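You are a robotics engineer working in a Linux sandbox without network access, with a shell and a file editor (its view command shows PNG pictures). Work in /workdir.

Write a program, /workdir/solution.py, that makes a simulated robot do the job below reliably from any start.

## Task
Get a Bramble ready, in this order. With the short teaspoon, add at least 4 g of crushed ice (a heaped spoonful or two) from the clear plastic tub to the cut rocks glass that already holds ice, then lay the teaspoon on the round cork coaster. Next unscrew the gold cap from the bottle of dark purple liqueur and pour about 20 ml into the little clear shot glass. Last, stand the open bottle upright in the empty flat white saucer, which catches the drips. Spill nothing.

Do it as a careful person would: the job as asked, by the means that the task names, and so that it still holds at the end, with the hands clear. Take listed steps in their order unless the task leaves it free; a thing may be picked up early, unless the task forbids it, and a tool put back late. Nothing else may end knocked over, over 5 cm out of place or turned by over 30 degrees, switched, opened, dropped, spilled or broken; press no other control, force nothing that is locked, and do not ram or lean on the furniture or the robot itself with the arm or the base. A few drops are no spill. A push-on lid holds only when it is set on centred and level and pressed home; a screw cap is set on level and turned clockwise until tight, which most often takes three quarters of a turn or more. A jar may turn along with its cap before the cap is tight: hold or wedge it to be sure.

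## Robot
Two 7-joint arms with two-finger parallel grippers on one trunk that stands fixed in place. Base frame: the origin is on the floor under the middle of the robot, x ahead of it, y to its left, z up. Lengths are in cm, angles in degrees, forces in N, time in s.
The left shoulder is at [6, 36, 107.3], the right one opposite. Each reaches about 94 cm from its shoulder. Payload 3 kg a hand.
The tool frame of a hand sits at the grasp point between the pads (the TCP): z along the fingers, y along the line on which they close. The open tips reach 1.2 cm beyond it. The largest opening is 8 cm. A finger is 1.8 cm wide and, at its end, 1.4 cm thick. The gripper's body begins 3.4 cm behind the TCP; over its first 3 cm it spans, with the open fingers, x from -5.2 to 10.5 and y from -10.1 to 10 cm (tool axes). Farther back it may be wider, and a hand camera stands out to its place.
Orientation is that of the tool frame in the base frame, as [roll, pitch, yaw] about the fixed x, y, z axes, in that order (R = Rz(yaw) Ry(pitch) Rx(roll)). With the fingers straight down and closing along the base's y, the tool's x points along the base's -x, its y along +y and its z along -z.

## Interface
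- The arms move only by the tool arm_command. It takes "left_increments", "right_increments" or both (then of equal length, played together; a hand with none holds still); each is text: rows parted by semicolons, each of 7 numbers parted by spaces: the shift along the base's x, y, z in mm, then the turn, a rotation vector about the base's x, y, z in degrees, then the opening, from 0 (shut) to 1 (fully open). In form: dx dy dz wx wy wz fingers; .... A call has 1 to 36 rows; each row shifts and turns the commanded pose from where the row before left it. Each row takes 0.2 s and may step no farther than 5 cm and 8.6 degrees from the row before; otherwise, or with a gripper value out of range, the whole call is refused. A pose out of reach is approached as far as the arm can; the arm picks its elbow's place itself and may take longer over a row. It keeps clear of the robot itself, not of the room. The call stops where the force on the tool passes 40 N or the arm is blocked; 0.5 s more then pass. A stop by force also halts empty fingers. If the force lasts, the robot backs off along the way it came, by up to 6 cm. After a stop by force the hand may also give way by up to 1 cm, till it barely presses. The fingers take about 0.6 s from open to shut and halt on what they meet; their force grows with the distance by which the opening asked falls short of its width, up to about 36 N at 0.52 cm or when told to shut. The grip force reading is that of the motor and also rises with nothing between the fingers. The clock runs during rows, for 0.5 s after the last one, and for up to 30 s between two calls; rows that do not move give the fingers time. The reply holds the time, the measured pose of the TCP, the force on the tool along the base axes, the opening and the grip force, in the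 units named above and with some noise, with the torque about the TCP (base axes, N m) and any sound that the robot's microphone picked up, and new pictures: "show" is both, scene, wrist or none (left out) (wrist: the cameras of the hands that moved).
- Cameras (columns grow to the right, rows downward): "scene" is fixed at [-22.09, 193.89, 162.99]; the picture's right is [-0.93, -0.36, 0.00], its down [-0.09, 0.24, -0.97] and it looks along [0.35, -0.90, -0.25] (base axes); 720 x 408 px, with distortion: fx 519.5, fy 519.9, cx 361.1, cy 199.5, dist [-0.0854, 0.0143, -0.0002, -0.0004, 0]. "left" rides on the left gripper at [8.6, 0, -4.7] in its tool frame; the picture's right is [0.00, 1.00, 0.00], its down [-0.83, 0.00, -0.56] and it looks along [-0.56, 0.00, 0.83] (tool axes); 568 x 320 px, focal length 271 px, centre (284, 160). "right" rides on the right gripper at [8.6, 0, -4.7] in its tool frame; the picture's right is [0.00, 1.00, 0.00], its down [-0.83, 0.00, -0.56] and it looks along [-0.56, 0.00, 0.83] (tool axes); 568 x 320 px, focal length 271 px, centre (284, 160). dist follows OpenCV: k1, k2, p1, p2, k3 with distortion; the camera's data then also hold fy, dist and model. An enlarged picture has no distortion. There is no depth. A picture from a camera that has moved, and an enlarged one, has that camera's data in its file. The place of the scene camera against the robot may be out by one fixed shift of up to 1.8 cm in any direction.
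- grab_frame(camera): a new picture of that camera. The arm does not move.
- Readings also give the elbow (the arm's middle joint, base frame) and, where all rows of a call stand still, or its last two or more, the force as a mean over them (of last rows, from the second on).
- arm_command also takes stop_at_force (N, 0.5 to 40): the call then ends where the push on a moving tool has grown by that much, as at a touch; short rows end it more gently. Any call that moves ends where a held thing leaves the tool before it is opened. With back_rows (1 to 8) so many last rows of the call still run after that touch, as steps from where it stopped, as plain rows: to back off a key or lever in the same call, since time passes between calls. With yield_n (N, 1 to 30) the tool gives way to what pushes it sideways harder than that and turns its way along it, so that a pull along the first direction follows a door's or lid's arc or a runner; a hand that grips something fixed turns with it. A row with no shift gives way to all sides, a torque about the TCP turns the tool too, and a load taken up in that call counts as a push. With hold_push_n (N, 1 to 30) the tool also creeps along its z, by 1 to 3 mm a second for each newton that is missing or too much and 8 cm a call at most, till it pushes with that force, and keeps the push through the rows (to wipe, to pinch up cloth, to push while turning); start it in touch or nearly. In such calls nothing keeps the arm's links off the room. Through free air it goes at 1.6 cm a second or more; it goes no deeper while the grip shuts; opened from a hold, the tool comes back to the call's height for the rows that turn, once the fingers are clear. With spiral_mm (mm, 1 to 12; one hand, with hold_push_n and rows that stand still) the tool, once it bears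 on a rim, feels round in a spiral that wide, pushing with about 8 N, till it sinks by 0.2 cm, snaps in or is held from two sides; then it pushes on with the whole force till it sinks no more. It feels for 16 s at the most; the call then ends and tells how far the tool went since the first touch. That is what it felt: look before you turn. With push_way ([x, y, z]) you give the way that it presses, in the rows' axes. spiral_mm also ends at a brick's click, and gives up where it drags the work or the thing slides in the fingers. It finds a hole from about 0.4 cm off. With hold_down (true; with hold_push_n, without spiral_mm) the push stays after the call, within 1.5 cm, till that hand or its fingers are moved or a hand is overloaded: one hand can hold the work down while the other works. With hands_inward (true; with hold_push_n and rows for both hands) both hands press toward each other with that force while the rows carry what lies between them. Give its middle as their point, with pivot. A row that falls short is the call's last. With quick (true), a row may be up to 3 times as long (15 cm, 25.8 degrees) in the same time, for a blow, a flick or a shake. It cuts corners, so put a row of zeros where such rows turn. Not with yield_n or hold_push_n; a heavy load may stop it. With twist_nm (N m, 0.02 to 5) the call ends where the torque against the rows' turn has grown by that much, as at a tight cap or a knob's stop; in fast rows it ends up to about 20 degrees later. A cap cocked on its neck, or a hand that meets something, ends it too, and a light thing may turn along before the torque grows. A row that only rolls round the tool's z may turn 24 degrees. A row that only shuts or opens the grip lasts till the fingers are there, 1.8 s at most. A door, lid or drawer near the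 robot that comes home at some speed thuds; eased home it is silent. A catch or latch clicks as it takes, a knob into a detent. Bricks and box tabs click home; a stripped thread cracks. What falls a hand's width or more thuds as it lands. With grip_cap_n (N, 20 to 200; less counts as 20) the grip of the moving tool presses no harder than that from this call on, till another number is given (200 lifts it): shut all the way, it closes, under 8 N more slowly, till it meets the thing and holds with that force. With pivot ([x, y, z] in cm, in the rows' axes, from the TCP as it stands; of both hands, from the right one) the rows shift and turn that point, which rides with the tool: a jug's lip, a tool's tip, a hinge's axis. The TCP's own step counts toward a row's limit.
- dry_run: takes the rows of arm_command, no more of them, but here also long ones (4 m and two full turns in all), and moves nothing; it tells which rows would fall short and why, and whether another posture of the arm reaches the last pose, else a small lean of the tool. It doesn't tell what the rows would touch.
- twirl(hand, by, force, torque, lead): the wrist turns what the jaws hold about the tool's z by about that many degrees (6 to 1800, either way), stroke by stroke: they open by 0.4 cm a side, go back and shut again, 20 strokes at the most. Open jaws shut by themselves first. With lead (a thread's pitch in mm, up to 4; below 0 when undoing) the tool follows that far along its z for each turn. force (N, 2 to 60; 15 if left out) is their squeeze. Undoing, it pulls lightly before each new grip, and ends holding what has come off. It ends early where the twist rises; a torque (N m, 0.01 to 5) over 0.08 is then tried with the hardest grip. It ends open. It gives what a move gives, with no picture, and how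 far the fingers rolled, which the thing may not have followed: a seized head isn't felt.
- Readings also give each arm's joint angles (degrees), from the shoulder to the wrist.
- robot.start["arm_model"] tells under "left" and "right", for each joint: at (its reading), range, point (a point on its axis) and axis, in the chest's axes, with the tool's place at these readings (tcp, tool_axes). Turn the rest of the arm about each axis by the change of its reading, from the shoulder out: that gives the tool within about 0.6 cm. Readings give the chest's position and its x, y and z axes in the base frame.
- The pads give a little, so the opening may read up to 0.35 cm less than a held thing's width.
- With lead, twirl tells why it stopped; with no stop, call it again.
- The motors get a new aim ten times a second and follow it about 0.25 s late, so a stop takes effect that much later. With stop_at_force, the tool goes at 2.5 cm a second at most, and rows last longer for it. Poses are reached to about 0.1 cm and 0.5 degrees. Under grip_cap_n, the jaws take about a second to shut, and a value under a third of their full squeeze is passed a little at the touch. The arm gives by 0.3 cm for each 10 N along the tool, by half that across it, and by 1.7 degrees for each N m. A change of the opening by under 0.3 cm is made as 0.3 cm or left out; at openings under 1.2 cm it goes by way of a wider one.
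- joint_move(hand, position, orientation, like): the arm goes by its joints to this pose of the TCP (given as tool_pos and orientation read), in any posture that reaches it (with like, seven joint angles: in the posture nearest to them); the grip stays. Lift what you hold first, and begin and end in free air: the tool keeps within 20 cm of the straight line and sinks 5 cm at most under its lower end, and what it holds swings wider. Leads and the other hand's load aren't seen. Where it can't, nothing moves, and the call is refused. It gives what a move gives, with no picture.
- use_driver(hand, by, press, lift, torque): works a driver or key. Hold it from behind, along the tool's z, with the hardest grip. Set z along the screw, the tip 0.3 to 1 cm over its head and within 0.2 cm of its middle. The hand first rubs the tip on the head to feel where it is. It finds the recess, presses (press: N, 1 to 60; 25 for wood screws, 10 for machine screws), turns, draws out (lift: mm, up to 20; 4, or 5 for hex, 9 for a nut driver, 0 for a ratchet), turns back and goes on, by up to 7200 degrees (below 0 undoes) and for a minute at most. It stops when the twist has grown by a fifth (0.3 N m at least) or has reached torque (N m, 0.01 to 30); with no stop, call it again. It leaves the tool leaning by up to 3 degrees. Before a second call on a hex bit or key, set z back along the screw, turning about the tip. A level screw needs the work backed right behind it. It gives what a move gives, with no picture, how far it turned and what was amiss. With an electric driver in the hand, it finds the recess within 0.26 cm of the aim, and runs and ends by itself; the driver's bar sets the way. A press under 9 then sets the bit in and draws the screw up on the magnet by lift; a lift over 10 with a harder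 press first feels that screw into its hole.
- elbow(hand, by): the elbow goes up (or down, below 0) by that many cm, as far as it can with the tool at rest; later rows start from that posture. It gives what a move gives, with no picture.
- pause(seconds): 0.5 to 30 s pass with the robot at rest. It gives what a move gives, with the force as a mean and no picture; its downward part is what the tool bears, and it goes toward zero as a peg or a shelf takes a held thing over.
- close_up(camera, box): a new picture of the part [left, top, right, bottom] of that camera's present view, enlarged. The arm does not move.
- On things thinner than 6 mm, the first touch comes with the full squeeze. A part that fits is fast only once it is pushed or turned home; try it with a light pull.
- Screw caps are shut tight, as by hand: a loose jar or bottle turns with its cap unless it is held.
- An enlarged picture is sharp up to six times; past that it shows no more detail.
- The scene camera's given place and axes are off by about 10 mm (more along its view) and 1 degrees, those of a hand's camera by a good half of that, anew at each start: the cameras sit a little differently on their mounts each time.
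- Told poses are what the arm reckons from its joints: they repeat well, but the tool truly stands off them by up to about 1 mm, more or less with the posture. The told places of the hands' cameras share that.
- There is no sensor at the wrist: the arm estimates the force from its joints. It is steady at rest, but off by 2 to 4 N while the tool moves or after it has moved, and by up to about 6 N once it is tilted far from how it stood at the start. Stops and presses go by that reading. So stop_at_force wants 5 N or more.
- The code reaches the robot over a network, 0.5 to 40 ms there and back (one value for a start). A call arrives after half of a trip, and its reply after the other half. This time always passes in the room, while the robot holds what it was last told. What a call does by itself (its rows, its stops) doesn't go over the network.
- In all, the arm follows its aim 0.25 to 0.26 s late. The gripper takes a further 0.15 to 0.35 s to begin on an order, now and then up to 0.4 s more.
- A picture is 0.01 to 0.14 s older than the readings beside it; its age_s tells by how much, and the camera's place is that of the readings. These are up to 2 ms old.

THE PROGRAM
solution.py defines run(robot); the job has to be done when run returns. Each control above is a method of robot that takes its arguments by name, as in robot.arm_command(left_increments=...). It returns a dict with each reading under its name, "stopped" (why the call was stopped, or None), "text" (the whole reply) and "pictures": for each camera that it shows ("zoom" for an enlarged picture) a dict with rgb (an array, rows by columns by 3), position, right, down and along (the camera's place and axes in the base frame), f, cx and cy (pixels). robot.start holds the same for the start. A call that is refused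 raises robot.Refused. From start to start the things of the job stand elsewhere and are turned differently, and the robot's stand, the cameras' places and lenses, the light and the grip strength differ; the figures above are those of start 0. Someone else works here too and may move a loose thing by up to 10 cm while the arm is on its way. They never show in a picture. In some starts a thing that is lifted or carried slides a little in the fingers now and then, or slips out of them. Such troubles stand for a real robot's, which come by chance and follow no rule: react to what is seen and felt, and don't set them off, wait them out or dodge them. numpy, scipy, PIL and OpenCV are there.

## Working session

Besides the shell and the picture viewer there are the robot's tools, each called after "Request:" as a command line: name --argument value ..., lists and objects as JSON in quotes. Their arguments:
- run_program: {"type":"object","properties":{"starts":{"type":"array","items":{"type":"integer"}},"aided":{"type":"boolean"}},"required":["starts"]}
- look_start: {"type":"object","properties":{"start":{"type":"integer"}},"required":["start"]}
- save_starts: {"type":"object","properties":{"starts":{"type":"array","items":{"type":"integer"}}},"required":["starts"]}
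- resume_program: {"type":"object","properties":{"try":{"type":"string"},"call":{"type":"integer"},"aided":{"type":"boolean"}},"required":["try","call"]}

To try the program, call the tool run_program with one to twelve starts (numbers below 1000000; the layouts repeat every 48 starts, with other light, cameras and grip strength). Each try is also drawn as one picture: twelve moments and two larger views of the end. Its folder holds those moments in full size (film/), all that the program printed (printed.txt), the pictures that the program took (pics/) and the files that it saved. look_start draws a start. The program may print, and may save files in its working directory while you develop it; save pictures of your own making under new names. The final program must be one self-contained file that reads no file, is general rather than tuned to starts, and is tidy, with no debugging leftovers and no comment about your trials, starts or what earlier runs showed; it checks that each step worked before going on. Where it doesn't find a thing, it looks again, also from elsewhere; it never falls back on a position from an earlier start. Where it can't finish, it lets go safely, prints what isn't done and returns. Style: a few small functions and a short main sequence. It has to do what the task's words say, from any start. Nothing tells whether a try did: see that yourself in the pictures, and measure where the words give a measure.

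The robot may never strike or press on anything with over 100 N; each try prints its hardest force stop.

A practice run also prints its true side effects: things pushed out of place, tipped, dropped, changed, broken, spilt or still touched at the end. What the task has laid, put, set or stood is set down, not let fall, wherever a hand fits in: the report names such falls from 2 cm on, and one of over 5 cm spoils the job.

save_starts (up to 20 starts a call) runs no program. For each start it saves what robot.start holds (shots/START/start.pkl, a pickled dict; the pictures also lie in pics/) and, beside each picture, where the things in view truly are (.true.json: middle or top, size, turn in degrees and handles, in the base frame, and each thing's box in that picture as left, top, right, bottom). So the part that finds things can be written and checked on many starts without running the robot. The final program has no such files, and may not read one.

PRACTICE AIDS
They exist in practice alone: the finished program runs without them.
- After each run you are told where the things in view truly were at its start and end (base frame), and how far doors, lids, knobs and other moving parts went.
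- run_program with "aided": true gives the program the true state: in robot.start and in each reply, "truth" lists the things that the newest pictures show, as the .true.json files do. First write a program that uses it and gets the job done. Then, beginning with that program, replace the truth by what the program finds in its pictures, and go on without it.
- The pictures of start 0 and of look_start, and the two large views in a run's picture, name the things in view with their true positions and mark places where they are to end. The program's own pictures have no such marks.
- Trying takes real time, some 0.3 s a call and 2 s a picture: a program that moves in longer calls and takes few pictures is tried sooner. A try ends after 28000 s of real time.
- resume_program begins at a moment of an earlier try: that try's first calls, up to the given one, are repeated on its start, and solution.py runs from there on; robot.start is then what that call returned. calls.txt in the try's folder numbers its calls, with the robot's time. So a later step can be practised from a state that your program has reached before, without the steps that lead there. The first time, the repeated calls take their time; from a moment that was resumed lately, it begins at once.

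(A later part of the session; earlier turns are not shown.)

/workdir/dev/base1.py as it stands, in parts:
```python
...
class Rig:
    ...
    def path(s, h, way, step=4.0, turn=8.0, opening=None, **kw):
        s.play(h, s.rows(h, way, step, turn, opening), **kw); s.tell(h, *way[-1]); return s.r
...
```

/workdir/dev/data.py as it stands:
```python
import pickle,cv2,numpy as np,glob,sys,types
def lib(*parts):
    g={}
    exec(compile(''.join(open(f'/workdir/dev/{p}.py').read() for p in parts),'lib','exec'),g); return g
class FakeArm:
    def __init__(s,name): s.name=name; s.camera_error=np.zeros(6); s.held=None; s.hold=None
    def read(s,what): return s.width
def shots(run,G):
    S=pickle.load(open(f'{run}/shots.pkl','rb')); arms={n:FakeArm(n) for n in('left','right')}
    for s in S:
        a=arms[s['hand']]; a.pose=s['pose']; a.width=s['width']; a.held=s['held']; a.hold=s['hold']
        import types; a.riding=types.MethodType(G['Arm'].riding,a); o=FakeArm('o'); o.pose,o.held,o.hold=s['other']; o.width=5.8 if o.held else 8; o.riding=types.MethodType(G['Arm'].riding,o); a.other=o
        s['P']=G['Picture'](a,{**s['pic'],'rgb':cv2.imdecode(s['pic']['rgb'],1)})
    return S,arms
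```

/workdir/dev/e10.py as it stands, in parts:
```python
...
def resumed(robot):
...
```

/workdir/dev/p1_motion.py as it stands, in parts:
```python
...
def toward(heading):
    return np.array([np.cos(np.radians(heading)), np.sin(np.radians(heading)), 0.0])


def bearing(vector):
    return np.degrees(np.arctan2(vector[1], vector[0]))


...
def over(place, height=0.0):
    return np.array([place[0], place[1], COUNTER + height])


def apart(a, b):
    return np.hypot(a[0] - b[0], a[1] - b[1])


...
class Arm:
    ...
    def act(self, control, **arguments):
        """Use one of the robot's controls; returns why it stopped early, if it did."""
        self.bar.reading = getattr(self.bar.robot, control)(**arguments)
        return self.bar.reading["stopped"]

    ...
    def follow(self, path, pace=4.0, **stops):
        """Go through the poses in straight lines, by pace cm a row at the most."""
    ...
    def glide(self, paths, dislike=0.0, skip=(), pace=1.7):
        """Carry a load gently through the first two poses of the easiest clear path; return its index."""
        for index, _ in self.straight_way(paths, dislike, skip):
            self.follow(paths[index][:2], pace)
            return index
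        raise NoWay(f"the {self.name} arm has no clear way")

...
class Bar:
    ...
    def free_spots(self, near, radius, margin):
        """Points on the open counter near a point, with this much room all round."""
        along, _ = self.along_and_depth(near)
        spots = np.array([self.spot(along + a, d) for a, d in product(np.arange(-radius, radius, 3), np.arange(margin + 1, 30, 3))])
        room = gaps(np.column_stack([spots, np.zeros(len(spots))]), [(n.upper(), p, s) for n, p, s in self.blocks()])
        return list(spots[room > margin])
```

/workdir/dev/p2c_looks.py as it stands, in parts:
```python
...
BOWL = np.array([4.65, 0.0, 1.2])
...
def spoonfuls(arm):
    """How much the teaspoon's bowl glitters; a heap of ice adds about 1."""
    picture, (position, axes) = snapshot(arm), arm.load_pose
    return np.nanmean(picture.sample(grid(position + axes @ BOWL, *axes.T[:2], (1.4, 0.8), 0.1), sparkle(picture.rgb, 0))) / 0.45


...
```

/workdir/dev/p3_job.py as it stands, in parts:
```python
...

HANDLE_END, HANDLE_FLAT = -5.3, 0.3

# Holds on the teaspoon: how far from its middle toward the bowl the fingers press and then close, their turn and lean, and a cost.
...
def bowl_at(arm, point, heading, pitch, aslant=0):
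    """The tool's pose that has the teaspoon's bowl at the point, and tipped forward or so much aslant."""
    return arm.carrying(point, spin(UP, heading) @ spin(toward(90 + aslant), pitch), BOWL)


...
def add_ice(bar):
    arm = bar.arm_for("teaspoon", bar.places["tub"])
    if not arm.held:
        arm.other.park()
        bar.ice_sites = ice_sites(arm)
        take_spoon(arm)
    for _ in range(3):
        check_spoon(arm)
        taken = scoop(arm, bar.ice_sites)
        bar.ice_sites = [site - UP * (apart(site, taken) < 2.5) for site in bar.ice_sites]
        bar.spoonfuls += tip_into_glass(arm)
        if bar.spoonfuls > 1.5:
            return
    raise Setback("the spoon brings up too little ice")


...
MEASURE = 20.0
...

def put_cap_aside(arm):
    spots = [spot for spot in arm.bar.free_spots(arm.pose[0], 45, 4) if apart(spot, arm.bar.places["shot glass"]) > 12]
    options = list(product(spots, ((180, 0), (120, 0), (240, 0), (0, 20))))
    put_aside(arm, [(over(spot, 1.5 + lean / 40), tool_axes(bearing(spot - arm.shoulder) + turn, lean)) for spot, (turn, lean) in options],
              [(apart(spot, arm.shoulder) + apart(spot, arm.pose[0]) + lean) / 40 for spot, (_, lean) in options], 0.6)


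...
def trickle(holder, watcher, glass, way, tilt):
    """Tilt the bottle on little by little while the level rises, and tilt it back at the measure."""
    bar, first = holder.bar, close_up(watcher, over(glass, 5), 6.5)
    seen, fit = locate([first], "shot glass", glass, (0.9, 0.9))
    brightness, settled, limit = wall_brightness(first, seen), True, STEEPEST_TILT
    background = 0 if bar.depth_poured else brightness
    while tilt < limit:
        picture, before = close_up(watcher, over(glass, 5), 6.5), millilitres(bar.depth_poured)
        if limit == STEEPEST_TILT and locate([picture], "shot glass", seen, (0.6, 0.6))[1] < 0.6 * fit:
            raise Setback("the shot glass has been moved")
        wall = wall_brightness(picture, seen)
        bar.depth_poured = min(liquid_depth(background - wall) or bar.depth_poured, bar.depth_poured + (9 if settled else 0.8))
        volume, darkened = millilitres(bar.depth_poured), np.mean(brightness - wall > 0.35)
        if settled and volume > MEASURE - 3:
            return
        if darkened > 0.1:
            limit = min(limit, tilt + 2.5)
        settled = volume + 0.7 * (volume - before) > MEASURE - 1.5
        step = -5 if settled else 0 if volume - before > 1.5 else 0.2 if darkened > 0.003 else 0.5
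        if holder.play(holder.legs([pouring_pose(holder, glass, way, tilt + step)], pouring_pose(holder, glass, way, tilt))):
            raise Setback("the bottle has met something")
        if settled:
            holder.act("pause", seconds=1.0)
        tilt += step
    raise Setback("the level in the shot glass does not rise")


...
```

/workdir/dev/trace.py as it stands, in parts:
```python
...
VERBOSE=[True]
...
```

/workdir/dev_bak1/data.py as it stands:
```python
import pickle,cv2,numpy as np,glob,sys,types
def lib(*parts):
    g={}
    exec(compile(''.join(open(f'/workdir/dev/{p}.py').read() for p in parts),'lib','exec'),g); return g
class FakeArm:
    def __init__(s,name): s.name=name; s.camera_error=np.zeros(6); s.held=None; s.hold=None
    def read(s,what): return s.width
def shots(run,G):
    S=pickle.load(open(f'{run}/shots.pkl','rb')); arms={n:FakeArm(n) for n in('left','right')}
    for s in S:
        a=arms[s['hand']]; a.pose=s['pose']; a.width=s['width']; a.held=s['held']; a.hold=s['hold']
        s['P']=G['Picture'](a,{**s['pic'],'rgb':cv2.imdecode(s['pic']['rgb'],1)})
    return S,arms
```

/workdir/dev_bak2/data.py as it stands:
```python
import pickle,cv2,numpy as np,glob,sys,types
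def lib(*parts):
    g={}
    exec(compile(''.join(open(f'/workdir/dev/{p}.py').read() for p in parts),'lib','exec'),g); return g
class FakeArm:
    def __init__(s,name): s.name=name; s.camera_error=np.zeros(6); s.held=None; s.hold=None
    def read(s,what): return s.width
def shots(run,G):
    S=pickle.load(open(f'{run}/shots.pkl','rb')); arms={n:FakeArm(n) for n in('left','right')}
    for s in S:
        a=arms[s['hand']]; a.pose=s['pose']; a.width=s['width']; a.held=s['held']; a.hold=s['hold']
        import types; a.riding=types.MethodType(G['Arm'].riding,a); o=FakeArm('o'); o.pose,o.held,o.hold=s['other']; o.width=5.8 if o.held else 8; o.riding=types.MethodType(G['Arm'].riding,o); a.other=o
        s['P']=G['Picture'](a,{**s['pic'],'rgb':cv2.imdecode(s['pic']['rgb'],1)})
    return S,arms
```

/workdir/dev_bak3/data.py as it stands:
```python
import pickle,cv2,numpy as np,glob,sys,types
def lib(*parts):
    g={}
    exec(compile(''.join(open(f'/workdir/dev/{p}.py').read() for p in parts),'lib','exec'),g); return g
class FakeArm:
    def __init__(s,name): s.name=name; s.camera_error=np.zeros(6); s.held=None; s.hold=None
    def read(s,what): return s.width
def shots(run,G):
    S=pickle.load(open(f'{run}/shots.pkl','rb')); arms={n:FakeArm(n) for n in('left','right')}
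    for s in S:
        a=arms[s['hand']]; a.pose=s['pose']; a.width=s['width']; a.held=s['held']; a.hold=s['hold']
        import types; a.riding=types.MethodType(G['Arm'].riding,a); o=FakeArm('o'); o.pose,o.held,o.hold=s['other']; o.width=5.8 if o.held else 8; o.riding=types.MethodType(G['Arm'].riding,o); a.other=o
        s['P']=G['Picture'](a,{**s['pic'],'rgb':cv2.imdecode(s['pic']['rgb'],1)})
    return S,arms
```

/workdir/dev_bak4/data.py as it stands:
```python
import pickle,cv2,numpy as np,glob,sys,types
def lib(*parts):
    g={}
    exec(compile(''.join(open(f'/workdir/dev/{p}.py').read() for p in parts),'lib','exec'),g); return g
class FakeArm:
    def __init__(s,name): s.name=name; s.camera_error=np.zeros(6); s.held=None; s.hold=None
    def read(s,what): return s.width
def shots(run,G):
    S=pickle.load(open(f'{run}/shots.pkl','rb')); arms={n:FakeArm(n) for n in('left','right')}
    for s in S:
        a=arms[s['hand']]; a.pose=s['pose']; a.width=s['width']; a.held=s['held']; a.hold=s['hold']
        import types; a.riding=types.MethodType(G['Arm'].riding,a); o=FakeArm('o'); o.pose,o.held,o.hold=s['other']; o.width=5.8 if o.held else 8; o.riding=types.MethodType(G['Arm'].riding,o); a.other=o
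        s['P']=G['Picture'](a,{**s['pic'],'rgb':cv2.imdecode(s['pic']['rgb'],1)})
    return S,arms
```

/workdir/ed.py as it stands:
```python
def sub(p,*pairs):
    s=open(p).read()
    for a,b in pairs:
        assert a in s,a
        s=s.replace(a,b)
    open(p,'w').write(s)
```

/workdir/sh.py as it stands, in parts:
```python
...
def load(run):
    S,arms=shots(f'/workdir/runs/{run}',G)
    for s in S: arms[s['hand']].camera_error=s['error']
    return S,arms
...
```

```bash
cd /workdir && cat dev/spy.py | head -150; cat dev/trace.py; cat t82.py | head -30; cat t64.py | head -30
```

```text
import json as _json, pickle as _pickle
NAMES={'teaspoon':'teaspoon','ice tub':'tub','cut rocks glass':'rocks glass','spare coaster':'coaster','blackberry liqueur bottle':'bottle','shot glass':'shot glass','lemon slice dish':'saucer','lid':'cap'}
TRUTH={}; SEEN=set(); SHOTS=[]; BAR=[]; LOG=open('log.txt','w'); CALLS=[0]
def log(*a): print(*a,file=LOG,flush=True)
def say(*a): print(*a); log(*a)
class Spy:
    def __init__(s,robot):
        s.robot=robot; s.start=robot.start; s.Refused=robot.Refused; s.last=robot.start; s.note(robot.start)
    def note(s,r):
        SEEN.clear()
        for t in r.get('truth',[]):
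            n=NAMES.get(t['name'])
            if n:
                old=TRUTH.get(n); SEEN.add(n)
                if old and not old.get('held') and not any(a.held==n for a in BAR[0].arms) and apart(old['centre'],t['centre'])>.8 and n!='cap':
                    say('  ** MOVED',n,np.array(old['centre']),'->',np.array(t['centre']),'yaw',old['yaw'],t['yaw'],'tilt',t['tilt'],'t',old['t'],s.last.get('time'))
                TRUTH[n]=dict(t,t=s.last.get('time'))
        for a in BAR[0].arms if BAR else ():
            if a.held in TRUTH: TRUTH[a.held]['held']=True
    def __getattr__(s,name):
        def call(**k):
            r=getattr(s.robot,name)(**k); CALLS[0]+=1
            if 'time' in r: s.last=r
            s.note(r)
            if r.get('stopped'): (log if 'as much as was asked' in r['stopped'] or name=='twirl' else say)('  stop:',name,r['stopped'][:160],'t',r['time'],[f.name for f in _tb.extract_stack()][-6:-3])
            for key in r:
                if 'sound' in key or 'heard' in key: say('  SOUND',r[key],r.get('time'))
            if name in('grab_frame','close_up'):
                pic=list(r['pictures'].values())[0]; a=[a for a in BAR[0].arms if a.name==k['camera']][0]
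                who=[f.name for f in _tb.extract_stack()][-8:-2]
                SHOTS.append(dict(pic={**pic,'rgb':cv2.imencode('.png',pic['rgb'])[1]},kind=name,hand=a.name,pose=a.pose,q=a.read('joint angles'),width=float(a.read('width')),held=a.held,hold=a.hold,other=(a.other.pose,a.other.held,a.other.hold),tag=who[-2] if who[-1] in('snapshot','close_up') else who[-1],who=who,truth={n:dict(t) for n,t in TRUTH.items()},seen=set(SEEN),places=dict(BAR[0].places),edge=BAR[0].edge,time=s.last['time'],error=a.camera_error.copy(),call=CALLS[0]))
            return r
        return call
def true_place(n):
    t=TRUTH[n]; return (t['centre'][0],t['centre'][1],t['yaw'] if n in('tub','teaspoon') else 0)
def miss(n,p):
    if n not in TRUTH: return 0,0
    t=true_place(n); return apart(t,p),(swing(t[2],p[2]) if n=='teaspoon' else min(swing(t[2],p[2]),swing(t[2]+180,p[2])) if n=='tub' else 0)
_locate=locate; SC=[]
def locate(P,name,*a,**k):
    r=_locate(P,name,*a,**k); SC.append(r[1]); return r
_sight=sight
def sight(picture,name,around=None):
    SC.clear(); r=_sight(picture,name,around); d,y=miss(name,BAR[0].places[name])
    (say if not r or d>.8 or y>6 else log)('  sight',name,picture.arm.name,r,'miss %.1f/%.0f'%(d,y),['%.2f'%s for s in SC],'shot',len(SHOTS)-1,'t',BAR[0].reading['time']); return r
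_match=match; MS=[]
def match(*a,**k):
    r=_match(*a,**k); MS.append(r[1]); return r
_refit=refit
def refit(holder,picture,name,*a):
    def off():
        t=TRUTH[holder.held]; p,A=holder.load_pose; return A.T@(np.array(t['centre'])-p-A@[0,0,11.15 if name=='neck' else SHAPES[holder.held][3]/2]),t['tilt']-np.degrees(np.arccos(min(1,A[2,2])))
    h=holder.hold; o=off(); _refit(holder,picture,name,*a); r=h is not holder.hold; n=off()
    (say if not r or holder.held in SEEN and (abs(n[1])>7 or np.linalg.norm(n[0])>.7 or np.linalg.norm(o[0])>.9) else log)('  refit',name,r,'off %s %.0f -> %s %.0f'%(*o,*n),holder.held in SEEN,'w',holder.read('width'),'shot',len(SHOTS)-1,'%.2f %.2f'%tuple(MS[-2:]))
_lower=lower_bottle
def lower_bottle(*a):
    r=_lower(*a); NOTES.append('slid %.1f'%r); return r
_spoonfuls=spoonfuls; NOTES=[]
def spoonfuls(arm):
    r=_spoonfuls(arm); NOTES.append('%.2f'%r); return r
_dark=liquid_depth
def liquid_depth(d):
    r=_dark(d); w=(d>.35).mean(); A=[a for a in BAR[0].arms if a.held=='bottle'][0].load_pose[1]
    if w>.003 and (r>0 or not NOTES or NOTES[-1][-2:]!=':0'): NOTES.append('%.1f:%.0f'%(np.degrees(np.arccos(A[2,2])),millilitres(r)))
    return r
_sites=ice_sites
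def ice_sites(arm):
    r=_sites(arm); NOTES.append('ice %.1f-%.1f'%(min(s[2] for s in r),max(s[2] for s in r))); log(np.array(r)[:,2]); return r
_shifted=shifted
def shifted(P,name,*a):
    r=_shifted(P,name,*a)
    if name=='cap' and 'cap' in TRUTH: NOTES.append('cap %s %.2f'%(r[0]+UP-TRUTH['cap']['centre'],r[1]))
    return r
_persist=persist
def persist(bar,step):
    t=bar.reading['time']; c=_time.process_time(); log('==',step.__name__,t,'call',CALLS[0]); r=_persist(bar,step)
    if step is survey: NOTES.append(' '.join('%s %.1f'%(n[:3],miss(n,p)[0]) for n,p in bar.places.items())+' board %.0f'%(bar.along_and_depth(bar.clutter[5][1])[0]-200 if len(bar.clutter)>5 else 0))
    (say if NOTES or not r else log)('=',step.__name__,'%.0f-%.0f'%(t,bar.reading['time']),'cpu %.0f'%(_time.process_time()-c),*NOTES); NOTES.clear(); return r
_Bar=Bar
def Bar(robot):
    BAR.append(_Bar(robot)); return BAR[0]
_run=run
def run(robot):
    VERBOSE[0]=False; t0=_time.time()
    try: _run(Spy(robot)); say('end %.0f real %.0f'%(BAR[0].reading['time'],_time.time()-t0))
    except Exception as e: print('FAILED',repr(e),[f'{f.name}:{f.lineno}' for f in _tb.extract_tb(e.__traceback__)])
    _pickle.dump(SHOTS,open('shots.pkl','wb'))


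import time as _time, traceback as _tb
VERBOSE=[True]
np.set_printoptions(precision=1,suppress=True,linewidth=200)
_plan=Arm.plan; _strain=Arm.strain; _LOG=[]
def _ease(self,q,blocks,others):
    balls = self.balls(q); body = balls[:, :BARE_ARM]
    room = gaps(balls, blocks).min(1); floor=(body[..., 2] - body[..., 3]).min(1) - COUNTER
    d=np.linalg.norm(balls[:,:,None,:3]-others[:,:3],axis=-1)-balls[...,3:]-others[:,3]
    play = np.minimum(q - self.linkage.low, self.linkage.high - q).min(1)
    j = self.linkage.forward(q)[3]
    return np.stack([room,floor,d.min((1,2)),play,10*np.sqrt(np.abs(np.linalg.eigvalsh(j @ j.transpose(0, 2, 1))[:, 0]))],1)
def _strain2(self,q,blocks,others):
    r=_strain(self,q,blocks,others); _LOG.append((q,blocks,others,r)); return r
def _plan2(self,paths,*a,**k):
    _LOG.clear(); t=_time.process_time(); r=_plan(self,paths,*a,**k)
    who=[f.name for f in _tb.extract_stack() if f.name not in('reach','glide','straight_way','approach','_plan2')][-1]
    if VERBOSE[0] and (who!='rise' or r is None):
        if r is None:
            print('  plan FAILED',who,self.name,len(paths),self.read('joint angles'))
            for q,b,o,x in _LOG[-4:]:
                e=_ease(self,q,b,o); print('     n',len(q),'finite',np.isfinite(x).sum(),'bad',(e<[.3,.3,.96,3.6,.36]).sum(0),'e.g.',q[0],e[0])
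        else:
            e=_ease(self,r[1],*_LOG[-1][1:3])
            print('  plan',who,self.name,'%d/%d'%(r[0],len(paths)),'end',paths[r[0]][-1][0],'q',r[1][-1].round(),'ease',e.min(0),'cpu %.1f'%(_time.process_time()-t))
    return r
Arm.plan=_plan2; Arm.strain=_strain2

_can=Arm.can_follow
def _can2(self,path):
    r=_can(self,path)
    if not r and VERBOSE[0]: print('  DRY RUN says no:',self.bar.robot.dry_run(**self.increments(self.legs(path)))['text'][:300])
    return r
Arm.can_follow=_can2
from sh import *
import pickle
out={}
for run in sys.argv[1:]:
    S,_=load(run); s=S[-1]; last=open(f'runs/{run}/calls.txt').read().split('\n'); last=[l for l in last if l.strip()][-1].split()
    print(run,last)
    out[float(last[1])]={**{k:s[k] for k in('hold','held','other','places','edge','error','call','hand')},'start':int(run.split('start')[1])}
pickle.dump(out,open('v/states.pkl','wb'))
from sh import *
import pickle
run=sys.argv[1]; S,_=load(run); s=S[int(sys.argv[2])]; print(s['call'],s['time'],s['who'][-4:],s['hand'])
pickle.dump({**{k:s[k] for k in('hold','held','other','places','edge','error','call','hand')},'start':int(run.split('start')[1])},open(f'/workdir/v/state.pkl','wb'))
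```

```bash
cd /workdir && python3 - <<'E'
from sh import *
import glob,os
for run in sorted(glob.glob('runs/03[567]_*')):
    run=os.path.basename(run)
    S,arms=load(run)
    c=[s for s in S if 'reach_for_cap' in s['who']]
    if not c: continue
    s=c[-1]; b=s['truth']['bottle']['centre']; e=s['edge']
    depth=(over(b)-over(e))@toward(e[2])
    print(run,s['hand'],np.array(b),'edge',np.array(e),'depth %.1f'%depth,'dist helper %.0f'%apart(b,arms[s['hand']].shoulder))
E
```

```text
Traceback (most recent call last):
  File "<stdin>", line 10, in <module>
AttributeError: 'FakeArm' object has no attribute 'shoulder'
```

```bash
cd /workdir && python3 - <<'E'
from sh import *
import glob,os
for run in sorted(glob.glob('runs/03[567]_*')):
    run=os.path.basename(run)
    S,arms=load(run)
    c=[s for s in S if 'reach_for_cap' in s['who']]
    if not c: continue
    s=c[-1]; b=s['truth']['bottle']['centre']; e=s['edge']
    depth=(over(b)-over(e))@toward(e[2])
    print(run,s['hand'],np.array(b),'edge',np.array(e),'depth %.1f'%depth,'dist helper %.0f'%apart(b,(6,36)))
E
```

```text
035_start2 left [ 59.2   2.8 101.7] edge [52.49 30.5   1.41] depth 6.0 dist helper 63
035_start27 left [ 58.2   0.4 101.7] edge [49.11 19.47  0.1 ] depth 9.1 dist helper 63
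035_start29 left [ 53.1  -6.8 101.7] edge [44.04 29.16  0.14] depth 9.0 dist helper 64
035_start30 left [ 54.2   0.1 101.8] edge [47.71 25.67  1.3 ] depth 5.9 dist helper 60
035_start31 left [ 55.   -1.5 101.7] edge [48.84 24.18  0.21] depth 6.1 dist helper 62
035_start8 left [ 51.    0.2 100.6] edge [ 49.48 -19.84 -44.79] depth -13.0 dist helper 58
035_start9 left [ 60.1   4.6 101.8] edge [53.96 24.66  0.15] depth 6.1 dist helper 63
036_start5 left [ 50.   -2.6 101.9] edge [43.94 20.55  0.15] depth 6.0 dist helper 59
036_start53 left [ 50.   -2.8 101.9] edge [43.89 20.62  0.18] depth 6.0 dist helper 59
036_start56 left [ 50.9  -0.1 101.1] edge [ 48.59 -20.83 -44.74] depth -12.9 dist helper 58
036_start58 left [ 60.2   3.5 101.8] edge [53.96 24.67  0.1 ] depth 6.2 dist helper 63
036_start59 left [ 55.   -4.1 101.8] edge [48.98 19.16  0.2 ] depth 5.9 dist helper 63
036_start72 left [ 54.9  42.5 101.8] edge [48.91 24.85  0.16] depth 6.0 dist helper 49
036_start76 left [ 54.8  -0.1 101.8] edge [48.4  25.35  0.83] depth 6.0 dist helper 61
036_start8 left [ 51.   0. 101.] edge [ 49.48 -19.84 -44.72] depth -12.9 dist helper 58
037_start48 left [ 58.1   4.7 101.8] edge [48.84 24.49  0.27] depth 9.2 dist helper 61
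037_start49 left [ 49.5   1.6 101.9] edge [43.4  31.23  0.47] depth 5.9 dist helper 55
037_start50 left [ 60.1   2.8 101.8] edge [54.11 29.74 -0.03] depth 6.0 dist helper 63
037_start51 left [ 50.1  -7.7 101.9] edge [43.94 24.26  0.35] depth 6.0 dist helper 62
037_start52 left [ 55.1  -4.6 101.8] edge [48.95 25.88  0.26] depth 6.0 dist helper 64
037_start54 left [ 50.1  14.  101.8] edge [43.96 29.78  0.21] depth 6.1 dist helper 49
037_start55 left [ 60.9   7.1 101.8] edge [49.01 29.69  0.15] depth 11.8 dist helper 62
037_start57 left [ 60.1   4.6 101.9] edge [54.07 25.08 -0.24] depth 6.1 dist helper 63
037_start60 left [ 59.3   8.3 101.8] edge [52.86 31.48  1.26] depth 5.9 dist helper 60
037_start61 left [ 54.9  -4.7 101.8] edge [48.6  30.44  0.59] depth 5.9 dist helper 64
037_start62 left [ 58.   -0.3 101.8] edge [48.96 29.59  0.2 ] depth 8.9 dist helper 63
037_start63 left [ 55.    0.8 101.8] edge [48.98 24.09  0.11] depth 6.0 dist helper 60
```

```bash
cd /workdir && for f in dev/e[1-9].py dev/e1[0-2].py; do echo "## $f"; head -c 900 $f; echo; done | cut -c1-220 | head -150; ls *.md *.txt 2>/dev/null
```

```text
## dev/e1.py
def run(robot):
    g = Rig(robot)
    print(robot.start['truth'])
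    T = {t['name']: t for t in robot.start['truth']}
    sp = np.array(T['teaspoon']['centre']); tub = np.array(T['ice tub']['centre']); rk = np.array(T['cut rocks glass']['centre'])
    bo = np.array(T['blackberry liqueur bottle']['centre']); sh = np.array(T['shot glass']['centre'])
    def look(h, P, dist, yaw, down):
        R = frame(yaw, 90-down-34.2)
        al = R @ np.array([-.562, 0, .827])
        g.go(h, P - al*dist - R@np.array([8.6,0,-4.7]), R)
    look('left', sp, 25, 16, 90); zoom(g, 'left', sp, 8)
    r = robot.grab_frame(camera='left'); print(r['text']); print(r.keys()); print(r['truth'])
    look('left', tub, 28, 0, 90); zoom(g, 'left', tub, 11); zoom(g, 'left', tub, 3)
    look('left', rk, 28, 0, 90); zoom(g, 'left', rk, 6)
    look('left', tub, 32, 0, 25); zoom(g, 'left', tub, 11); zoom(g, 'left', rk, 
## dev/e2.py
import time
def run(robot):
    t0=time.time()
    g = Rig(robot)
    # photograph the left hand with the right camera
    g.go('left', [55, 15, 122], frame(180), opening=0.4)
    def look(h, P, dist, yaw, down, up=True):
        R = frame(yaw+180, -(90-down+34.2)) if up else frame(yaw, 90-down-34.2)
        al = R @ np.array([-.562, 0, .827])
        g.go(h, P - al*dist - R@np.array([8.6,0,-4.7]), R)
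    look('right', np.array([55,15,132]), 45, 90, 0, False)
    zoom(g, 'right', [55,15,132], 16)
    g.go('left', [55, 15, 122], frame(90), opening=0.4)
    zoom(g, 'right', [55,15,132], 16)
    g.go('right', [45,-30,130], frame(0))
    g.go('left', [62, 62, 110], frame(180), opening=0)
    print('real', time.time()-t0)
    for lean, roll in [(0,0),(30,0),(50,0),(60,0),(70,0),(80,0),(-15,0),(-25,0),(-35,0),(0,15),(0,25),(0,35)]:
        R = frame(180, -lean) @ Rot.from_euler('x', roll, degr
## dev/e3.py
def run(robot):
    np.set_printoptions(precision=1,suppress=True,linewidth=200)
    g = Rig(robot)
    T = {t['name']: t for t in robot.start['truth']}
    sp = np.array(T['teaspoon']['centre']); tub = np.array(T['ice tub']['centre']); rk = np.array(T['cut rocks glass']['centre'])
    yaw = T['teaspoon']['yaw']
    g.go('left', *view(tub+[0,3,0], 28, 0, 70)); A = g.zoom('left', tub, 9)
    g.go('left', *view(tub+[0,-3,0], 28, 0, 70)); B = g.zoom('left', tub, 9)
    H, S = relief(A, B, tub); print(H[30:151:10, 10:171:10]); print(S[30:151:10, 10:171:10]*10)
    G = 25
    grip = sp - 2.3*way(yaw); grip[2] = 91.6
    g.go('left', [50,20,125])
    g.jump('left', grip+[0,0,20], aim(yaw, G), [0,0,15,130,-50,35,-100])
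    g.go('left', grip+[0,0,3], opening=.4)
    g.go('left', grip, aim(yaw, G), step=1)
    g.grip('left', 0)
    g.go('left', grip+[0,0,14], step=2)
    robot.grab_frame(camera='
## dev/e4.py
def run(robot):
    np.set_printoptions(precision=1,suppress=True,linewidth=200)
    g = Rig(robot)
    tub = np.array([72,25,94.3]); rk = np.array([71.7,3.7,94.8]); G=25
    off = aim(0, G).T @ np.array([7.0, 0, -.4])
    def at(b, hd, p):
        R = aim(hd, G-p); return np.array(b) - R@off, R
    g.go('right', *view(tub+[0,-12,5], 52, 45, 15, False))
    for x, h, prof, dump in [(74, 95.1, [(-3.5,2.5,40),(-1.5,-.2,40),(0,-.8,35),(.3,.3,30),(.3,2.5,25)], (70,80)),
                       (71, 94.6, [(-3.5,2.5,40),(-1.5,0,40),(0,-.6,38),(.3,.5,35),(.3,2.5,32)], (80,))]:
        P = lambda s, z, p: at([x, 21.3-s, z], -90, p)
        g.go('left', *P(-3.5, 104, 40))
        g.path('left', [P(s, h+z, p) for s, z, p in prof]+[P(.6, 101, 25), P(.6, 102.5, 0)], step=1, turn=4)
        robot.grab_frame(camera='left')
        g.path('left', [at([rk[0], rk[1], 102.5], -130, 0)], step=1.5, turn=3)

## dev/e5.py
def run(robot):
    np.set_printoptions(precision=1,suppress=True,linewidth=200)
    g = Rig(robot)
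    T = {t['name']: t for t in robot.start['truth']}
    bo = np.array(T['blackberry liqueur bottle']['centre']); sh = np.array(T['shot glass']['centre'])
    def tr(*names):
        for t in g.r['truth']:
            if t['name'].split()[-1] in names: print('    ', t)
    a = 60; R = aim(a, 86)
    p = np.array([bo[0], bo[1], 98.3]) - .3*R[:, 2]
    pre = p - 7*way(a)
    g.jump('right', pre+[0,0,22], R, [-30,15,43,110,103,46,30])
    g.go('right', pre); robot.grab_frame(camera='right')
    g.go('right', p, step=1.5)
    g.grip('right', 0)
    g.go('right', p+[0,0,12], step=1.5); robot.grab_frame(camera='right')
    st = np.array([52, -5, 108.])
    g.go('right', st, aim(a, 86), step=2); tr('bottle', 'lid')
    cap = g.pose('right')[0] + .3*R[:, 2] + [0,0,112.6-98.3]
    g.go('left', cap+
## dev/e6.py
def run(robot):
    np.set_printoptions(precision=1,suppress=True,linewidth=200)
    g = Rig(robot); g.open['right']=0
    sh = np.array([61.2,-12.6,90.])
    g.go('left', [53,8,125], aim(180,0)); g.go('left', [53,8,93.])
    g.go('left', [53,8,91], step=.3, stop_at_force=5); g.grip('left', .6); g.go('left', [53,10,112])
    lip = aim(0,86).T @ np.array([.3,0,14.1])
    d, a = 100, 60
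    def at(th, lift=0):
        R = turn(way(d+90), th) @ aim(a, 86)
        t = np.radians(th)
        L = sh - 1.0*way(d); L[2] = max(98.3, 93+22.3*np.cos(t)+3*np.sin(t)) + lift
        return L - R@lip, R
    g.go('right', *at(0, 7), step=2)
    g.path('right', [at(t, 3) for t in (20,40,60,70)], step=2, turn=5)
    g.go('left', *view(sh+[0,0,3], 27, -30, 18))
    def shot():
        return g.zoom('left', sh+[0,0,5], 6)
    ref = shot()
    def level(pic):
        zs = np.arange(90.5, 96, .05)
        n =
## dev/e7.py


def run(robot):
    bar = Bar(robot); L, R = bar.arms
    bar.places = {"tub": (72, 25, 90), "coaster": (56.6, 33.9, 0), "rocks glass": (71.7, 3.7, 0), "bottle": (73.4, -16.3, 0)}
    bar.edge = (48, 25, 0); bar.fence(); bar.clutter = bar.clutter[:4]
    # pictures of the left hand
    L.reach([[(np.array([50, 10, 125.]), tool_axes(180, 0))]])
    for hd, dn, P in ((90, 0, [50, 10, 133.]), (50, -25, [50, 10, 131.])):
        try:
            R.reach([[view_pose(np.array(P), 32, hd, dn)]]); robot.grab_frame(camera="right")
        except Exception as e: print(e)
    L.reach([[(np.array([50, 10, 125.]), tool_axes(90, 0))]]); robot.grab_frame(camera="right")
    R.park()
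    L.grip(0.0)
    for a, b in [(65, 0), (65, 25), (65, -25), (65, 55), (65, -55), (45, 90), (45, -90), (30, 90), (45, 50), (45, -50), (45, 130), (45, -130), (45, 180), (80, 12), (80, -12), (84, 0)]:
        n = np.array
## dev/e8.py

import pickle
def run(robot):
    st=dict(pickle.load(open('/workdir/shots/0/start.pkl','rb'))); now=robot.start
    class R:
        start=st; Refused=robot.Refused
        def __getattr__(s,n): return getattr(robot,n)
    bar=Bar(R()); bar.reading=robot.pause(seconds=.5); arm=bar.arms[0]
    bar.places={'tub':(72,25,90),'rocks glass':(71.7,3.7,0),'bottle':(56.8,-30.1,0)}
    g=(61.2,-12.6,0)
    for h,d in ():
        try:
            arm.reach([[view_pose(over(g,3.5),30,h,d)]]); close_up(arm,over(g,3),4.5)
        except Setback as e: print(e)
    paths=[[(over(g,16),tool_axes(h,0)),(over(g,4.6),tool_axes(h,0))] for h in range(0,360,15)]
```

```bash
cd /workdir && cat dev/devrun.py | head -40; cat dev/e10.py | head -40;  cat dev/e12.py | head -30; cat dev/e11.py | head -30; python3 - <<'E'
from sh import *
for run in ('037_start63','037_start51'):
    S,_=load(run)
    print([(i,s['call']) for i,s in enumerate(S) if 'spoonfuls' in s['who']])
E
```

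```text
def run(robot):
    robot=Spy(robot); bar=Bar(robot); BAR.append(bar); VERBOSE[0]=False
    try:
        for step in STEPS:
            print('==',step.__name__,bar.reading['time'],'real %.0f'%(_time.time()-T0))
            if not persist(bar,step): print('GAVE UP'); break
        print('== end',bar.reading['time'],'real %.0f'%(_time.time()-T0))
    except Exception as e:
        print('FAILED',repr(e),[f'{f.name}:{f.lineno}' for f in _tb.extract_tb(e.__traceback__)])
    dump()
T0=_time.time()


import pickle
def resumed(robot):
    s=pickle.load(open('/workdir/v/state.pkl','rb')); st=pickle.load(open('/workdir/shots/%d/start.pkl'%s['start'],'rb'))
    class R:
        start={**st}; Refused=robot.Refused
        def __getattr__(s,n): return getattr(robot,n)
    bar=Bar(R()); bar.reading=robot.pause(seconds=0.5); arm=[a for a in bar.arms if a.name==s['hand']][0]
    arm.camera_error,arm.held,arm.hold=s['error'],s['held'],s['hold']; arm.other.held,arm.other.hold=s['other'][1:]
    for a in bar.arms: a.opening=0.0 if a.held else float(a.read('width'))/8
    bar.places=s['places']; bar.edge=s['edge']; bar.fence(-60,80)
    return bar,arm
def truth(arm,name):
    r=arm.bar.robot.grab_frame(camera=arm.name); t=[t for t in r['truth'] if t['name']==name]
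    return (t[0]['centre'],t[0]['yaw'],t[0]['tilt']) if t else None

def truth(arm,name='teaspoon'):
    t=[t for t in arm.bar.robot.grab_frame(camera=arm.name)['truth'] if t['name']==name]
    return '%s %.0f/%.0f'%(np.array(t[0]['centre']),t[0]['yaw'],t[0]['tilt']) if t else None
def run(robot):
    np.set_printoptions(precision=1,suppress=True)
    bar=Bar(robot); survey(bar); arm=bar.arms[0]; arm.other.park(); n=0
    for along,lean,turns in [(4.65,0,(90,-90)),(4.65,36,(90,-90,60,-60)),(4.65,20,(0,180,30,-30,150,-150)),(4.65,-20,(60,-60,120,-120,90,-90)),(4.65,36,(0,180,30,-30,150,-150)),(-2.3,20,(90,-90,60,-60,120,-120)),(1,36,(90,-90,60,-60,120,-120))]:
        try:
            arm.grip(0.0)
            def depth_ok(pl): return min(bar.along_and_depth(over(pl)+s*toward(pl[2]))[1] for s in (-7,7))>3 and spoon_room(bar,pl)>1
            opts=[(t,h) for t in turns for h in range(0,360,30)]
            def ways(p):
                P=[];D=[]
                for t,h in opts:
                    g=raised(on_spoon(p,along,t,lean),.9 if along>0 else .6); e=(g[0]+4*toward(p[2]+h),g[1]); P.append([raised(g,13),raised(g,5),g,e])
                    D.append(abs(h%180-90)/60 if depth_ok((*(over(p)+4*toward(p[2]+h))[:2],p[2])) else np.inf)
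                return P,D
            i,path=approach(arm,'teaspoon',ways,skip=['teaspoon'],looks=2); t0=truth(arm)
            touch_down(arm,path[2]); z=arm.pose[0][2]; arm.follow([raised(arm.pose,-.2)]); f=arm.read('contact_force'); d=path[3][0]-path[2][0]; t1=truth(arm)
            arm.follow([(arm.pose[0]+d,arm.pose[1])],pace=.5,stop_at_force=25); note='z %.2f'%(z-path[2][0][2]),f[2],arm.read('contact_force')[2],'d',d[:2]
            arm.follow([raised(arm.pose,13)],pace=2); print(along,lean,opts[i],*note,t0,t1[-7:],'->',truth(arm)); find(bar,'teaspoon',arm)
        except Setback as e:
            print(along,lean,str(e)[-20:]); arm.rise(); find(bar,'teaspoon')
def run(robot):
    bar,arm=resumed(robot); place=bar.places['teaspoon']; print(truth(arm,'teaspoon'))
    hold=(-5.5,0,36,0); pose=spoon_grasp(place,hold)
    arm.grip(0.0); arm.follow([raised(pose,1.2)],pace=2.0)
    print(arm.play([(0,0,-1.2,0,0,0)]*14,stop_at_force=6),arm.pose[0]-pose[0],arm.read('contact_force')); print(truth(arm,'teaspoon'))
    arm.follow([raised(pose,2)]); print(truth(arm,'teaspoon'))
    g=spoon_grasp(place,WORKING_HOLDS[0]); arm.opening=.35; arm.follow([raised(g,2)]); arm.grip(.35); arm.follow([g],pace=.5,stop_at_force=10); arm.grip(0); arm.follow([raised(g,5)]); print(truth(arm,'teaspoon'),arm.read('width'))
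[(19, 84), (20, 88), (25, 106), (26, 110)]
[(22, 100), (23, 104), (28, 122), (29, 126), (34, 144), (35, 148)]
```

```bash
cd /workdir && cat > dev/e14.py <<'E'

def run(robot):
    VERBOSE[0]=False
    bar,arm=resumed(robot); print(spoonfuls(arm))
    position, axes = arm.load_pose; here = position + axes @ BOWL
    options = list(product(arm.bar.free_spots(here, 30, 7), (0, -40, 40)))
    paths=[[bowl_at(arm, over(spot, 13.5), bearing(axes[:, 0]) + turn, 0),bowl_at(arm, over(spot, 6), bearing(axes[:, 0]) + turn, 10),bowl_at(arm, over(spot, 4), bearing(axes[:, 0]) + turn, 80)] for spot, turn in options]
    i=arm.glide(paths,[apart(spot, here) / 20 + abs(turn) / 100 for spot, turn in options])
    arm.follow(paths[i][2:],pace=1.5); arm.act('pause',seconds=2); print(spoonfuls(arm)); arm.follow(paths[i][1::-1])
E
python3 t64.py 037_start63 25; sed -i "s/'start':int(run.split('start')\[1\])/'start':int(run.split('start')[1])%48/" t64.py; python3 t64.py 037_start63 25
cat dev/p1_motion.py dev/p2_camera.py dev/p2b_vision.py dev/p2c_looks.py dev/p3_job.py dev/trace.py dev/e10.py dev/e14.py > solution.py
```

```text
106 156.8 ['add_ice', 'tip_into_glass', 'spoonfuls', 'spoonfuls'] left
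106 156.8 ['add_ice', 'tip_into_glass', 'spoonfuls', 'spoonfuls'] left
```

Request:
resume_program --try "037_start63" --call 106 --aided true

```text
start 63: the program ran to its end; ended at 171 s after 8 calls; force stops 0; side effects: spilled 7 ml or g; teaspoon is still touched; something was spilt; picture: runs/038_start63/film.png
truly, at the start (base frame, cm): teaspoon middle [54.6, 12.5, 90.7], turned -49.0 degrees; ice tub middle [72.0, 25.0, 94.3], turned 90.0 degrees; cut rocks glass middle [70.9, 0.5, 94.8], turned -93.0 degrees; spare coaster middle [59.0, 34.7, 90.3], turned -178.0 degrees; blackberry liqueur bottle middle [73.2, -20.1, 101.1], turned -148.0 degrees; shot glass middle [62.1, -3.2, 93.0], turned -78.0 degrees; lemon slice dish middle [64.5, -33.4, 90.9], turned -179.0 degrees; lid middle [73.2, -20.1, 111.6], turned -148.0 degrees; steel shaker middle [89.5, -27.5, 99.8], turned 90.0 degrees; spirit measure middle [84.5, -17.5, 95.4], turned 90.0 degrees; bar spoon middle [81.6, -34.5, 91.4], turned 91.0 degrees
truly, at the end (base frame, cm): teaspoon middle [58.8, -9.2, 103.0], turned -111.0 degrees; ice tub middle [72.0, 25.0, 94.3], turned 90.0 degrees; cut rocks glass middle [70.9, 0.5, 94.8], turned -93.0 degrees; spare coaster middle [59.0, 34.7, 90.3], turned -178.0 degrees; blackberry liqueur bottle middle [73.2, -20.1, 101.1], turned -148.0 degrees; shot glass middle [62.1, -3.2, 93.0], turned -78.0 degrees; lemon slice dish middle [64.5, -33.4, 90.9], turned -179.0 degrees; spirit measure middle [84.5, -17.5, 95.4], turned 90.0 degrees; bar spoon middle [81.6, -34.5, 91.4], turned 91.0 degrees; steel shaker middle [89.5, -27.5, 99.8], turned 90.0 degrees; bar mat middle [94.8, -27.3, 90.5], turned 90.0 degrees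; bar mat middle [93.8, 18.0, 90.5], turned 90.0 degrees; lemon half middle [58.0, -75.0, 94.0], turned 140.0 degrees
1.1774896
0.32970983
```

```bash
cd /workdir && cp -r dev dev_bak5 && python3 - <<'E'
from ed import sub
sub('dev/p3_job.py',
("""                put_cap_aside(arm)
            except Setback:""","""                put_cap_aside(arm)
            except NoWay:"""),
("> MEASURE - 1.5","> MEASURE - 0.8"),
("if bar.spoonfuls > 1.5:","if bar.spoonfuls > ENOUGH_SPOONFULS:"),
("HANDLE_END, HANDLE_FLAT = -5.3, 0.3\n","ENOUGH_SPOONFULS = 1.3\nHANDLE_END, HANDLE_FLAT = -5.3, 0.3\n"),
)
E
bash build.sh; awk 'length>120 {print FILENAME": "FNR": "$0}' dev/p1_motion.py dev/p2_camera.py dev/p2b_vision.py dev/p2c_looks.py dev/p3_job.py | sed 's/dev\///'
```

```text
p1_motion.py: 172:             step = (drift + back @ np.linalg.solve(jacobian @ back + 0.002 * np.eye(6), error - jacobian @ drift))[..., 0]
p1_motion.py: 243:         return np.concatenate([HAND_BALLS, fingers, placed(LOAD_BALLS[self.held], *self.hold) if self.held else NO_BALLS])
p1_motion.py: 269:         return np.where(reached, self.strain(q, self.bar.blocks(skip), self.other.balls()[0]), np.inf).reshape(len(poses), -1).min(1)
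p1_motion.py: 310:         dislike = np.where(room > 0.3, dislike + np.maximum(0, 1 - room / 2.5) ** 2, np.inf) + self.bar.variety * RANDOM.random(len(room))
p1_motion.py: 399:         self.reach([[(over(self.shoulder + 42 * toward(h), 42), tool_axes(h + 180, 0))] for h in headings], [0, 0.3, 0.6])
p1_motion.py: 429:                  (left - 200, 200, 7.0), (right + 200, 200, 2.5), (right + 203, 200, 7.0), (right + 200, 22 + 200, 16.0)]
p1_motion.py: 436:         spots = np.array([self.spot(along + a, d) for a, d in product(np.arange(-radius, radius, 3), np.arange(margin + 1, 30, 3))])
p2_camera.py: 12:         self.in_front = np.concatenate([placed(each.riding()[len(HAND_BALLS):], *each.pose) for each in (arm, arm.other)])
p2_camera.py: 36:         return cv2.remap(image, self.pixels(points).astype(np.float32), None, cv2.INTER_LINEAR, borderValue=(np.nan,) * 3)
p2_camera.py: 72:     views = [view for view in product(distances, range(0, 360, 30), downs) if clear_sight(arm, view_pose(point, *view), point, name)]
p2_camera.py: 73:     dislike = [distance / 25 - down / 70 + (avoid is not None and swing(heading, avoid) < 50) for distance, heading, down in views]
p2b_vision.py: 25:     return (sides((-7, width, 8.6), (7, width, 8.6), 7) + [line((x, -4.4, 8.6), (x, 4.4, 8.6), 5) for x in (-length, length)]
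p2b_vision.py: 41: FINGER_EDGES = [((0, -0.1), (0.06, -1.45))] * 2 + [((0.5, -0.2), (0.56, -1.45)), ((-0.75, 0), (0.4, 0)), ((-0.75, -1.55), (-0.1, -1.55))]
p2b_vision.py: 50:                       inside=[line((0, 0.25, -0.2), (0, 0.3, -1.3), 5)], outside=[line((0, -0.25, -0.2), (0, -0.2, -1.3), 5)]),
p2b_vision.py: 52:     "lemon board": outline([line((-8, 0, z), (8, 0, z), 8) for z in (0, 2)] + [line((x, -2, 2), (x, -12, 2), 5) for x in (-9, 9)],
p2b_vision.py: 53:                            inside=[line((-7, y, 2), (7, y, 2), 5) for y in (-1, -8)], outside=[line((-7, 3, 0), (7, 3, 0), 8)]),
p2b_vision.py: 54:     "tub": outline(tub_rim(8.9, 6.3) + tub_rim(8.2, 5.6), inside=sides((-5, 2, 3), (5, 2, 3), 6), outside=[ring(15, 3, 12)]),
p2b_vision.py: 55:     "rocks glass": outline([ring(4.0, 9.6, 28)], inside=[ring(2.2, 2, 10), ring(2.5, 5, 12)], outside=[ring(5.5, 0, 8, 100)]),
p2b_vision.py: 59:                         outside=[*sides((-9, 1.2, 0), (1, 1.9, 1), 6), bowl(3.9, 3, 12, 125)] * 2 + sides((0.9, 0.9, 1.1), (2, 0.9, 1.1), 5)),
p2b_vision.py: 77:     return cv2.GaussianBlur(np.dstack([(dx * dx - dy * dy).sum(2), 2 * (dx * dy).sum(2), (dx * dx + dy * dy).sum(2)]), (0, 0), blur)
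p2b_vision.py: 111:     """Per pixel: the doubled angle of the edge there, about 1 long where it is clear, the thing's surface, and if it counts."""
p2b_vision.py: 122:     x, y, depth = (turned @ strokes[:3] + np.float32((positions - eye) @ lens.T).reshape(-1, 1)).reshape(len(axes), 3, -1).swapaxes(0, 1)
p2b_vision.py: 127:     return ((a * (dy * dy - dx * dx) - 2 * b * dx * dy) / (dx * dx + dy * dy + 1e-9) @ strokes[6] + surface @ strokes[7],
p2b_vision.py: 137:     best, spans, steps, strokes = np.zeros((1, len(spans))), np.array(spans, float), np.array(steps, float), OUTLINES[name]
p2b_vision.py: 139:         offsets = np.stack(np.meshgrid(*[np.arange(-n, n + 1) for n in np.round(spans / steps)]), -1).reshape(-1, 1, len(steps))
p2b_vision.py: 150:                 total[:, first:first + 2000] += agreement(picture, layers, strokes, positions[first:first + 2000], axes[first:first + 2000])
p2b_vision.py: 168:     """Where an outline truly is that is expected at this pose, within the spans along its axes, and how well it fits."""
p2b_vision.py: 169:     shift, score = match(pictures, name, lambda params: (position + params @ axes.T, np.tile(axes, (len(params), 1, 1))), spans, [step] * 3)
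p2b_vision.py: 180:     near, far = (match(pictures, name, pose_at, (*limits, 0.2), (0.15, min(2, limits[1] / 8), 0.1)) for limits in ((0.3, 2), spans))
p2b_vision.py: 202:         errors, shifts = dict(zip(bar.arms, values[:12].reshape(2, 6))), np.pad(values[12:].reshape(-1, 2), ((0, 1), (0, 1)))
p2c_looks.py: 23:             bar.edge, _ = locate(pictures, "counter", (*(over(tub) - 23 * toward(inward))[:2], inward), (7, 0), turn=25, step=0.8)
p2c_looks.py: 66:         rival, rival_score = locate([picture], name, around, (12, 12), turn=180 if name == "teaspoon" else 25, share=0.9)
p2c_looks.py: 122:     return np.nanmean(picture.sample(grid(position + axes @ BOWL, *axes.T[:2], (1.4, 0.8), 0.1), sparkle(picture.rgb, 0))) / 0.45
p2c_looks.py: 126:     """The log brightness round the inside of the shot glass, in rows from the bottom up. Its near side is in the middle."""
p3_job.py: 12:     ways_to gives the paths to a place, and their dislike. Returns the path's index and the path, fitted to where the thing is now.
p3_job.py: 72: # Holds on the teaspoon: how far from its middle toward the bowl the fingers press and then close, their turn and lean, and a cost.
p3_job.py: 76:                   for along in (1.0, -2.3, -3.8) for press in (HANDLE_END, along) for turn in (0, 180) for lean in (-10, 0, 15, 30, 40)]
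p3_job.py: 82: # For emptying the spoon: its advance and height from the middle of the rocks glass's foot, and the share of the full pitch.
p3_job.py: 91:     return [raised(grasp, 13), raised(grasp, 5), (middle + press * toward(place[2]) + (press - HANDLE_END) / 10 * UP, axes), grasp]
p3_job.py: 96:     strains = arm.least_strain([pose for place, hold in product(places, holds) for pose in way_to_spoon(place, hold)[2:]], ["teaspoon"])
p3_job.py: 103:     return min(gaps(balls, bar.blocks(["teaspoon"])).min(), *(bar.along_and_depth(end)[1] - 1 for end in balls[[0, -1]]))
p3_job.py: 121:     dislike = hold_costs(arm, places, WORKING_HOLDS[:1]) + [apart(place, here) / 30 + swing(place[2], here[2]) / 400 for place in places]
p3_job.py: 129:     shifts = np.array([distance * toward(heading) for distance, heading in product((2, 4, 6, 9, 12), range(0, 360, 20))])
p3_job.py: 131:     costs = np.where(clear, hold_costs(arm, here + shifts, WORKING_HOLDS[:1] + SHIFTING_HOLDS[2::5]), np.inf) + np.hypot(*shifts.T[:2]) / 10
p3_job.py: 132:     presses = [(along, along, turn, lean, along > 0) for along, turn, lean in product((HANDLE_END, BOWL[0]), range(0, 360, 30), (36, 20, 0, -20))]
p3_job.py: 137:         return [[*way[:3], (way[2][0] + shift, way[2][1])] for way, shift in ways], [costs[best] + hold[-1] for best, hold in options]
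p3_job.py: 209:             point, heading = over(tub) + spin(UP, tub[2]) @ np.maximum(site, (-9, -9, SHALLOWEST_ICE)), tub[2] + way + slant
p3_job.py: 213:                          + [bowl_at(arm, point + s * toward(heading) + z * UP, heading, pitch + steeper) for s, z, pitch in STROKE]
p3_job.py: 235:             path.append(bowl_at(arm, over(glass, height) + advance * toward(way + aslant), way, share * (85 - flatter), aslant))
p3_job.py: 270:         poses = [spoon_landing(arm, (*(over(coaster) - 0.6 * toward(heading))[:2], heading), 0.5, pitch) for heading, pitch in options]
p3_job.py: 316:     for (spot, cost), height, turn, early in product(zip(spots, dislike), (4.5, 8, CARRY_HEIGHT), range(-160, 161, 20), (0, 0.6)):
p3_job.py: 341:         arm.follow([(position - back * toward(bearing(axes[:, 2])) + up * UP, axes) for back, up in ((2.5, 2), (6, 4), (9, 9))], pace=1.5)
p3_job.py: 350:         return [[(cap + up * UP, tool_axes(heading + share * turn, 0)) for up, share in ((10, 1), (10, 0), (1.5, 0))] for heading, turn in options]
p3_job.py: 386:     spots = sorted((spot for spot in bar.free_spots(here, 60, 5) if apart(spot, helper.shoulder) < 64), key=lambda spot: apart(spot, here))[:30:3]
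p3_job.py: 400:     put_aside(arm, [(over(spot, 1.5 + lean / 40), tool_axes(bearing(spot - arm.shoulder) + turn, lean)) for spot, (turn, lean) in options],
p3_job.py: 421:     lip = over(glass, max(8.4, 2.4 + 22.3 * cosine + 3 * sine) + spare + lift) - toward(heading) * (0.3 + max(0, 60 - tilt) / 5)
p3_job.py: 430:              + [pouring_pose(holder, glass, way, tilt, lift) for tilt, lift in ((0, 9), (30, 5), (60, 1), (75, 0), (STEEPEST_TILT, 0))]
p3_job.py: 437:                  if swing(view[1], heading) > 50 and clear_sight(watcher, view_pose(centre, *view), centre, "shot glass", others[:len(FOREARM)])]
p3_job.py: 456:         bar.depth_poured = min(liquid_depth(background - wall) or bar.depth_poured, bar.depth_poured + (9 if settled else 0.8))
p3_job.py: 464:         if holder.play(holder.legs([pouring_pose(holder, glass, way, tilt + step)], pouring_pose(holder, glass, way, tilt))):
```

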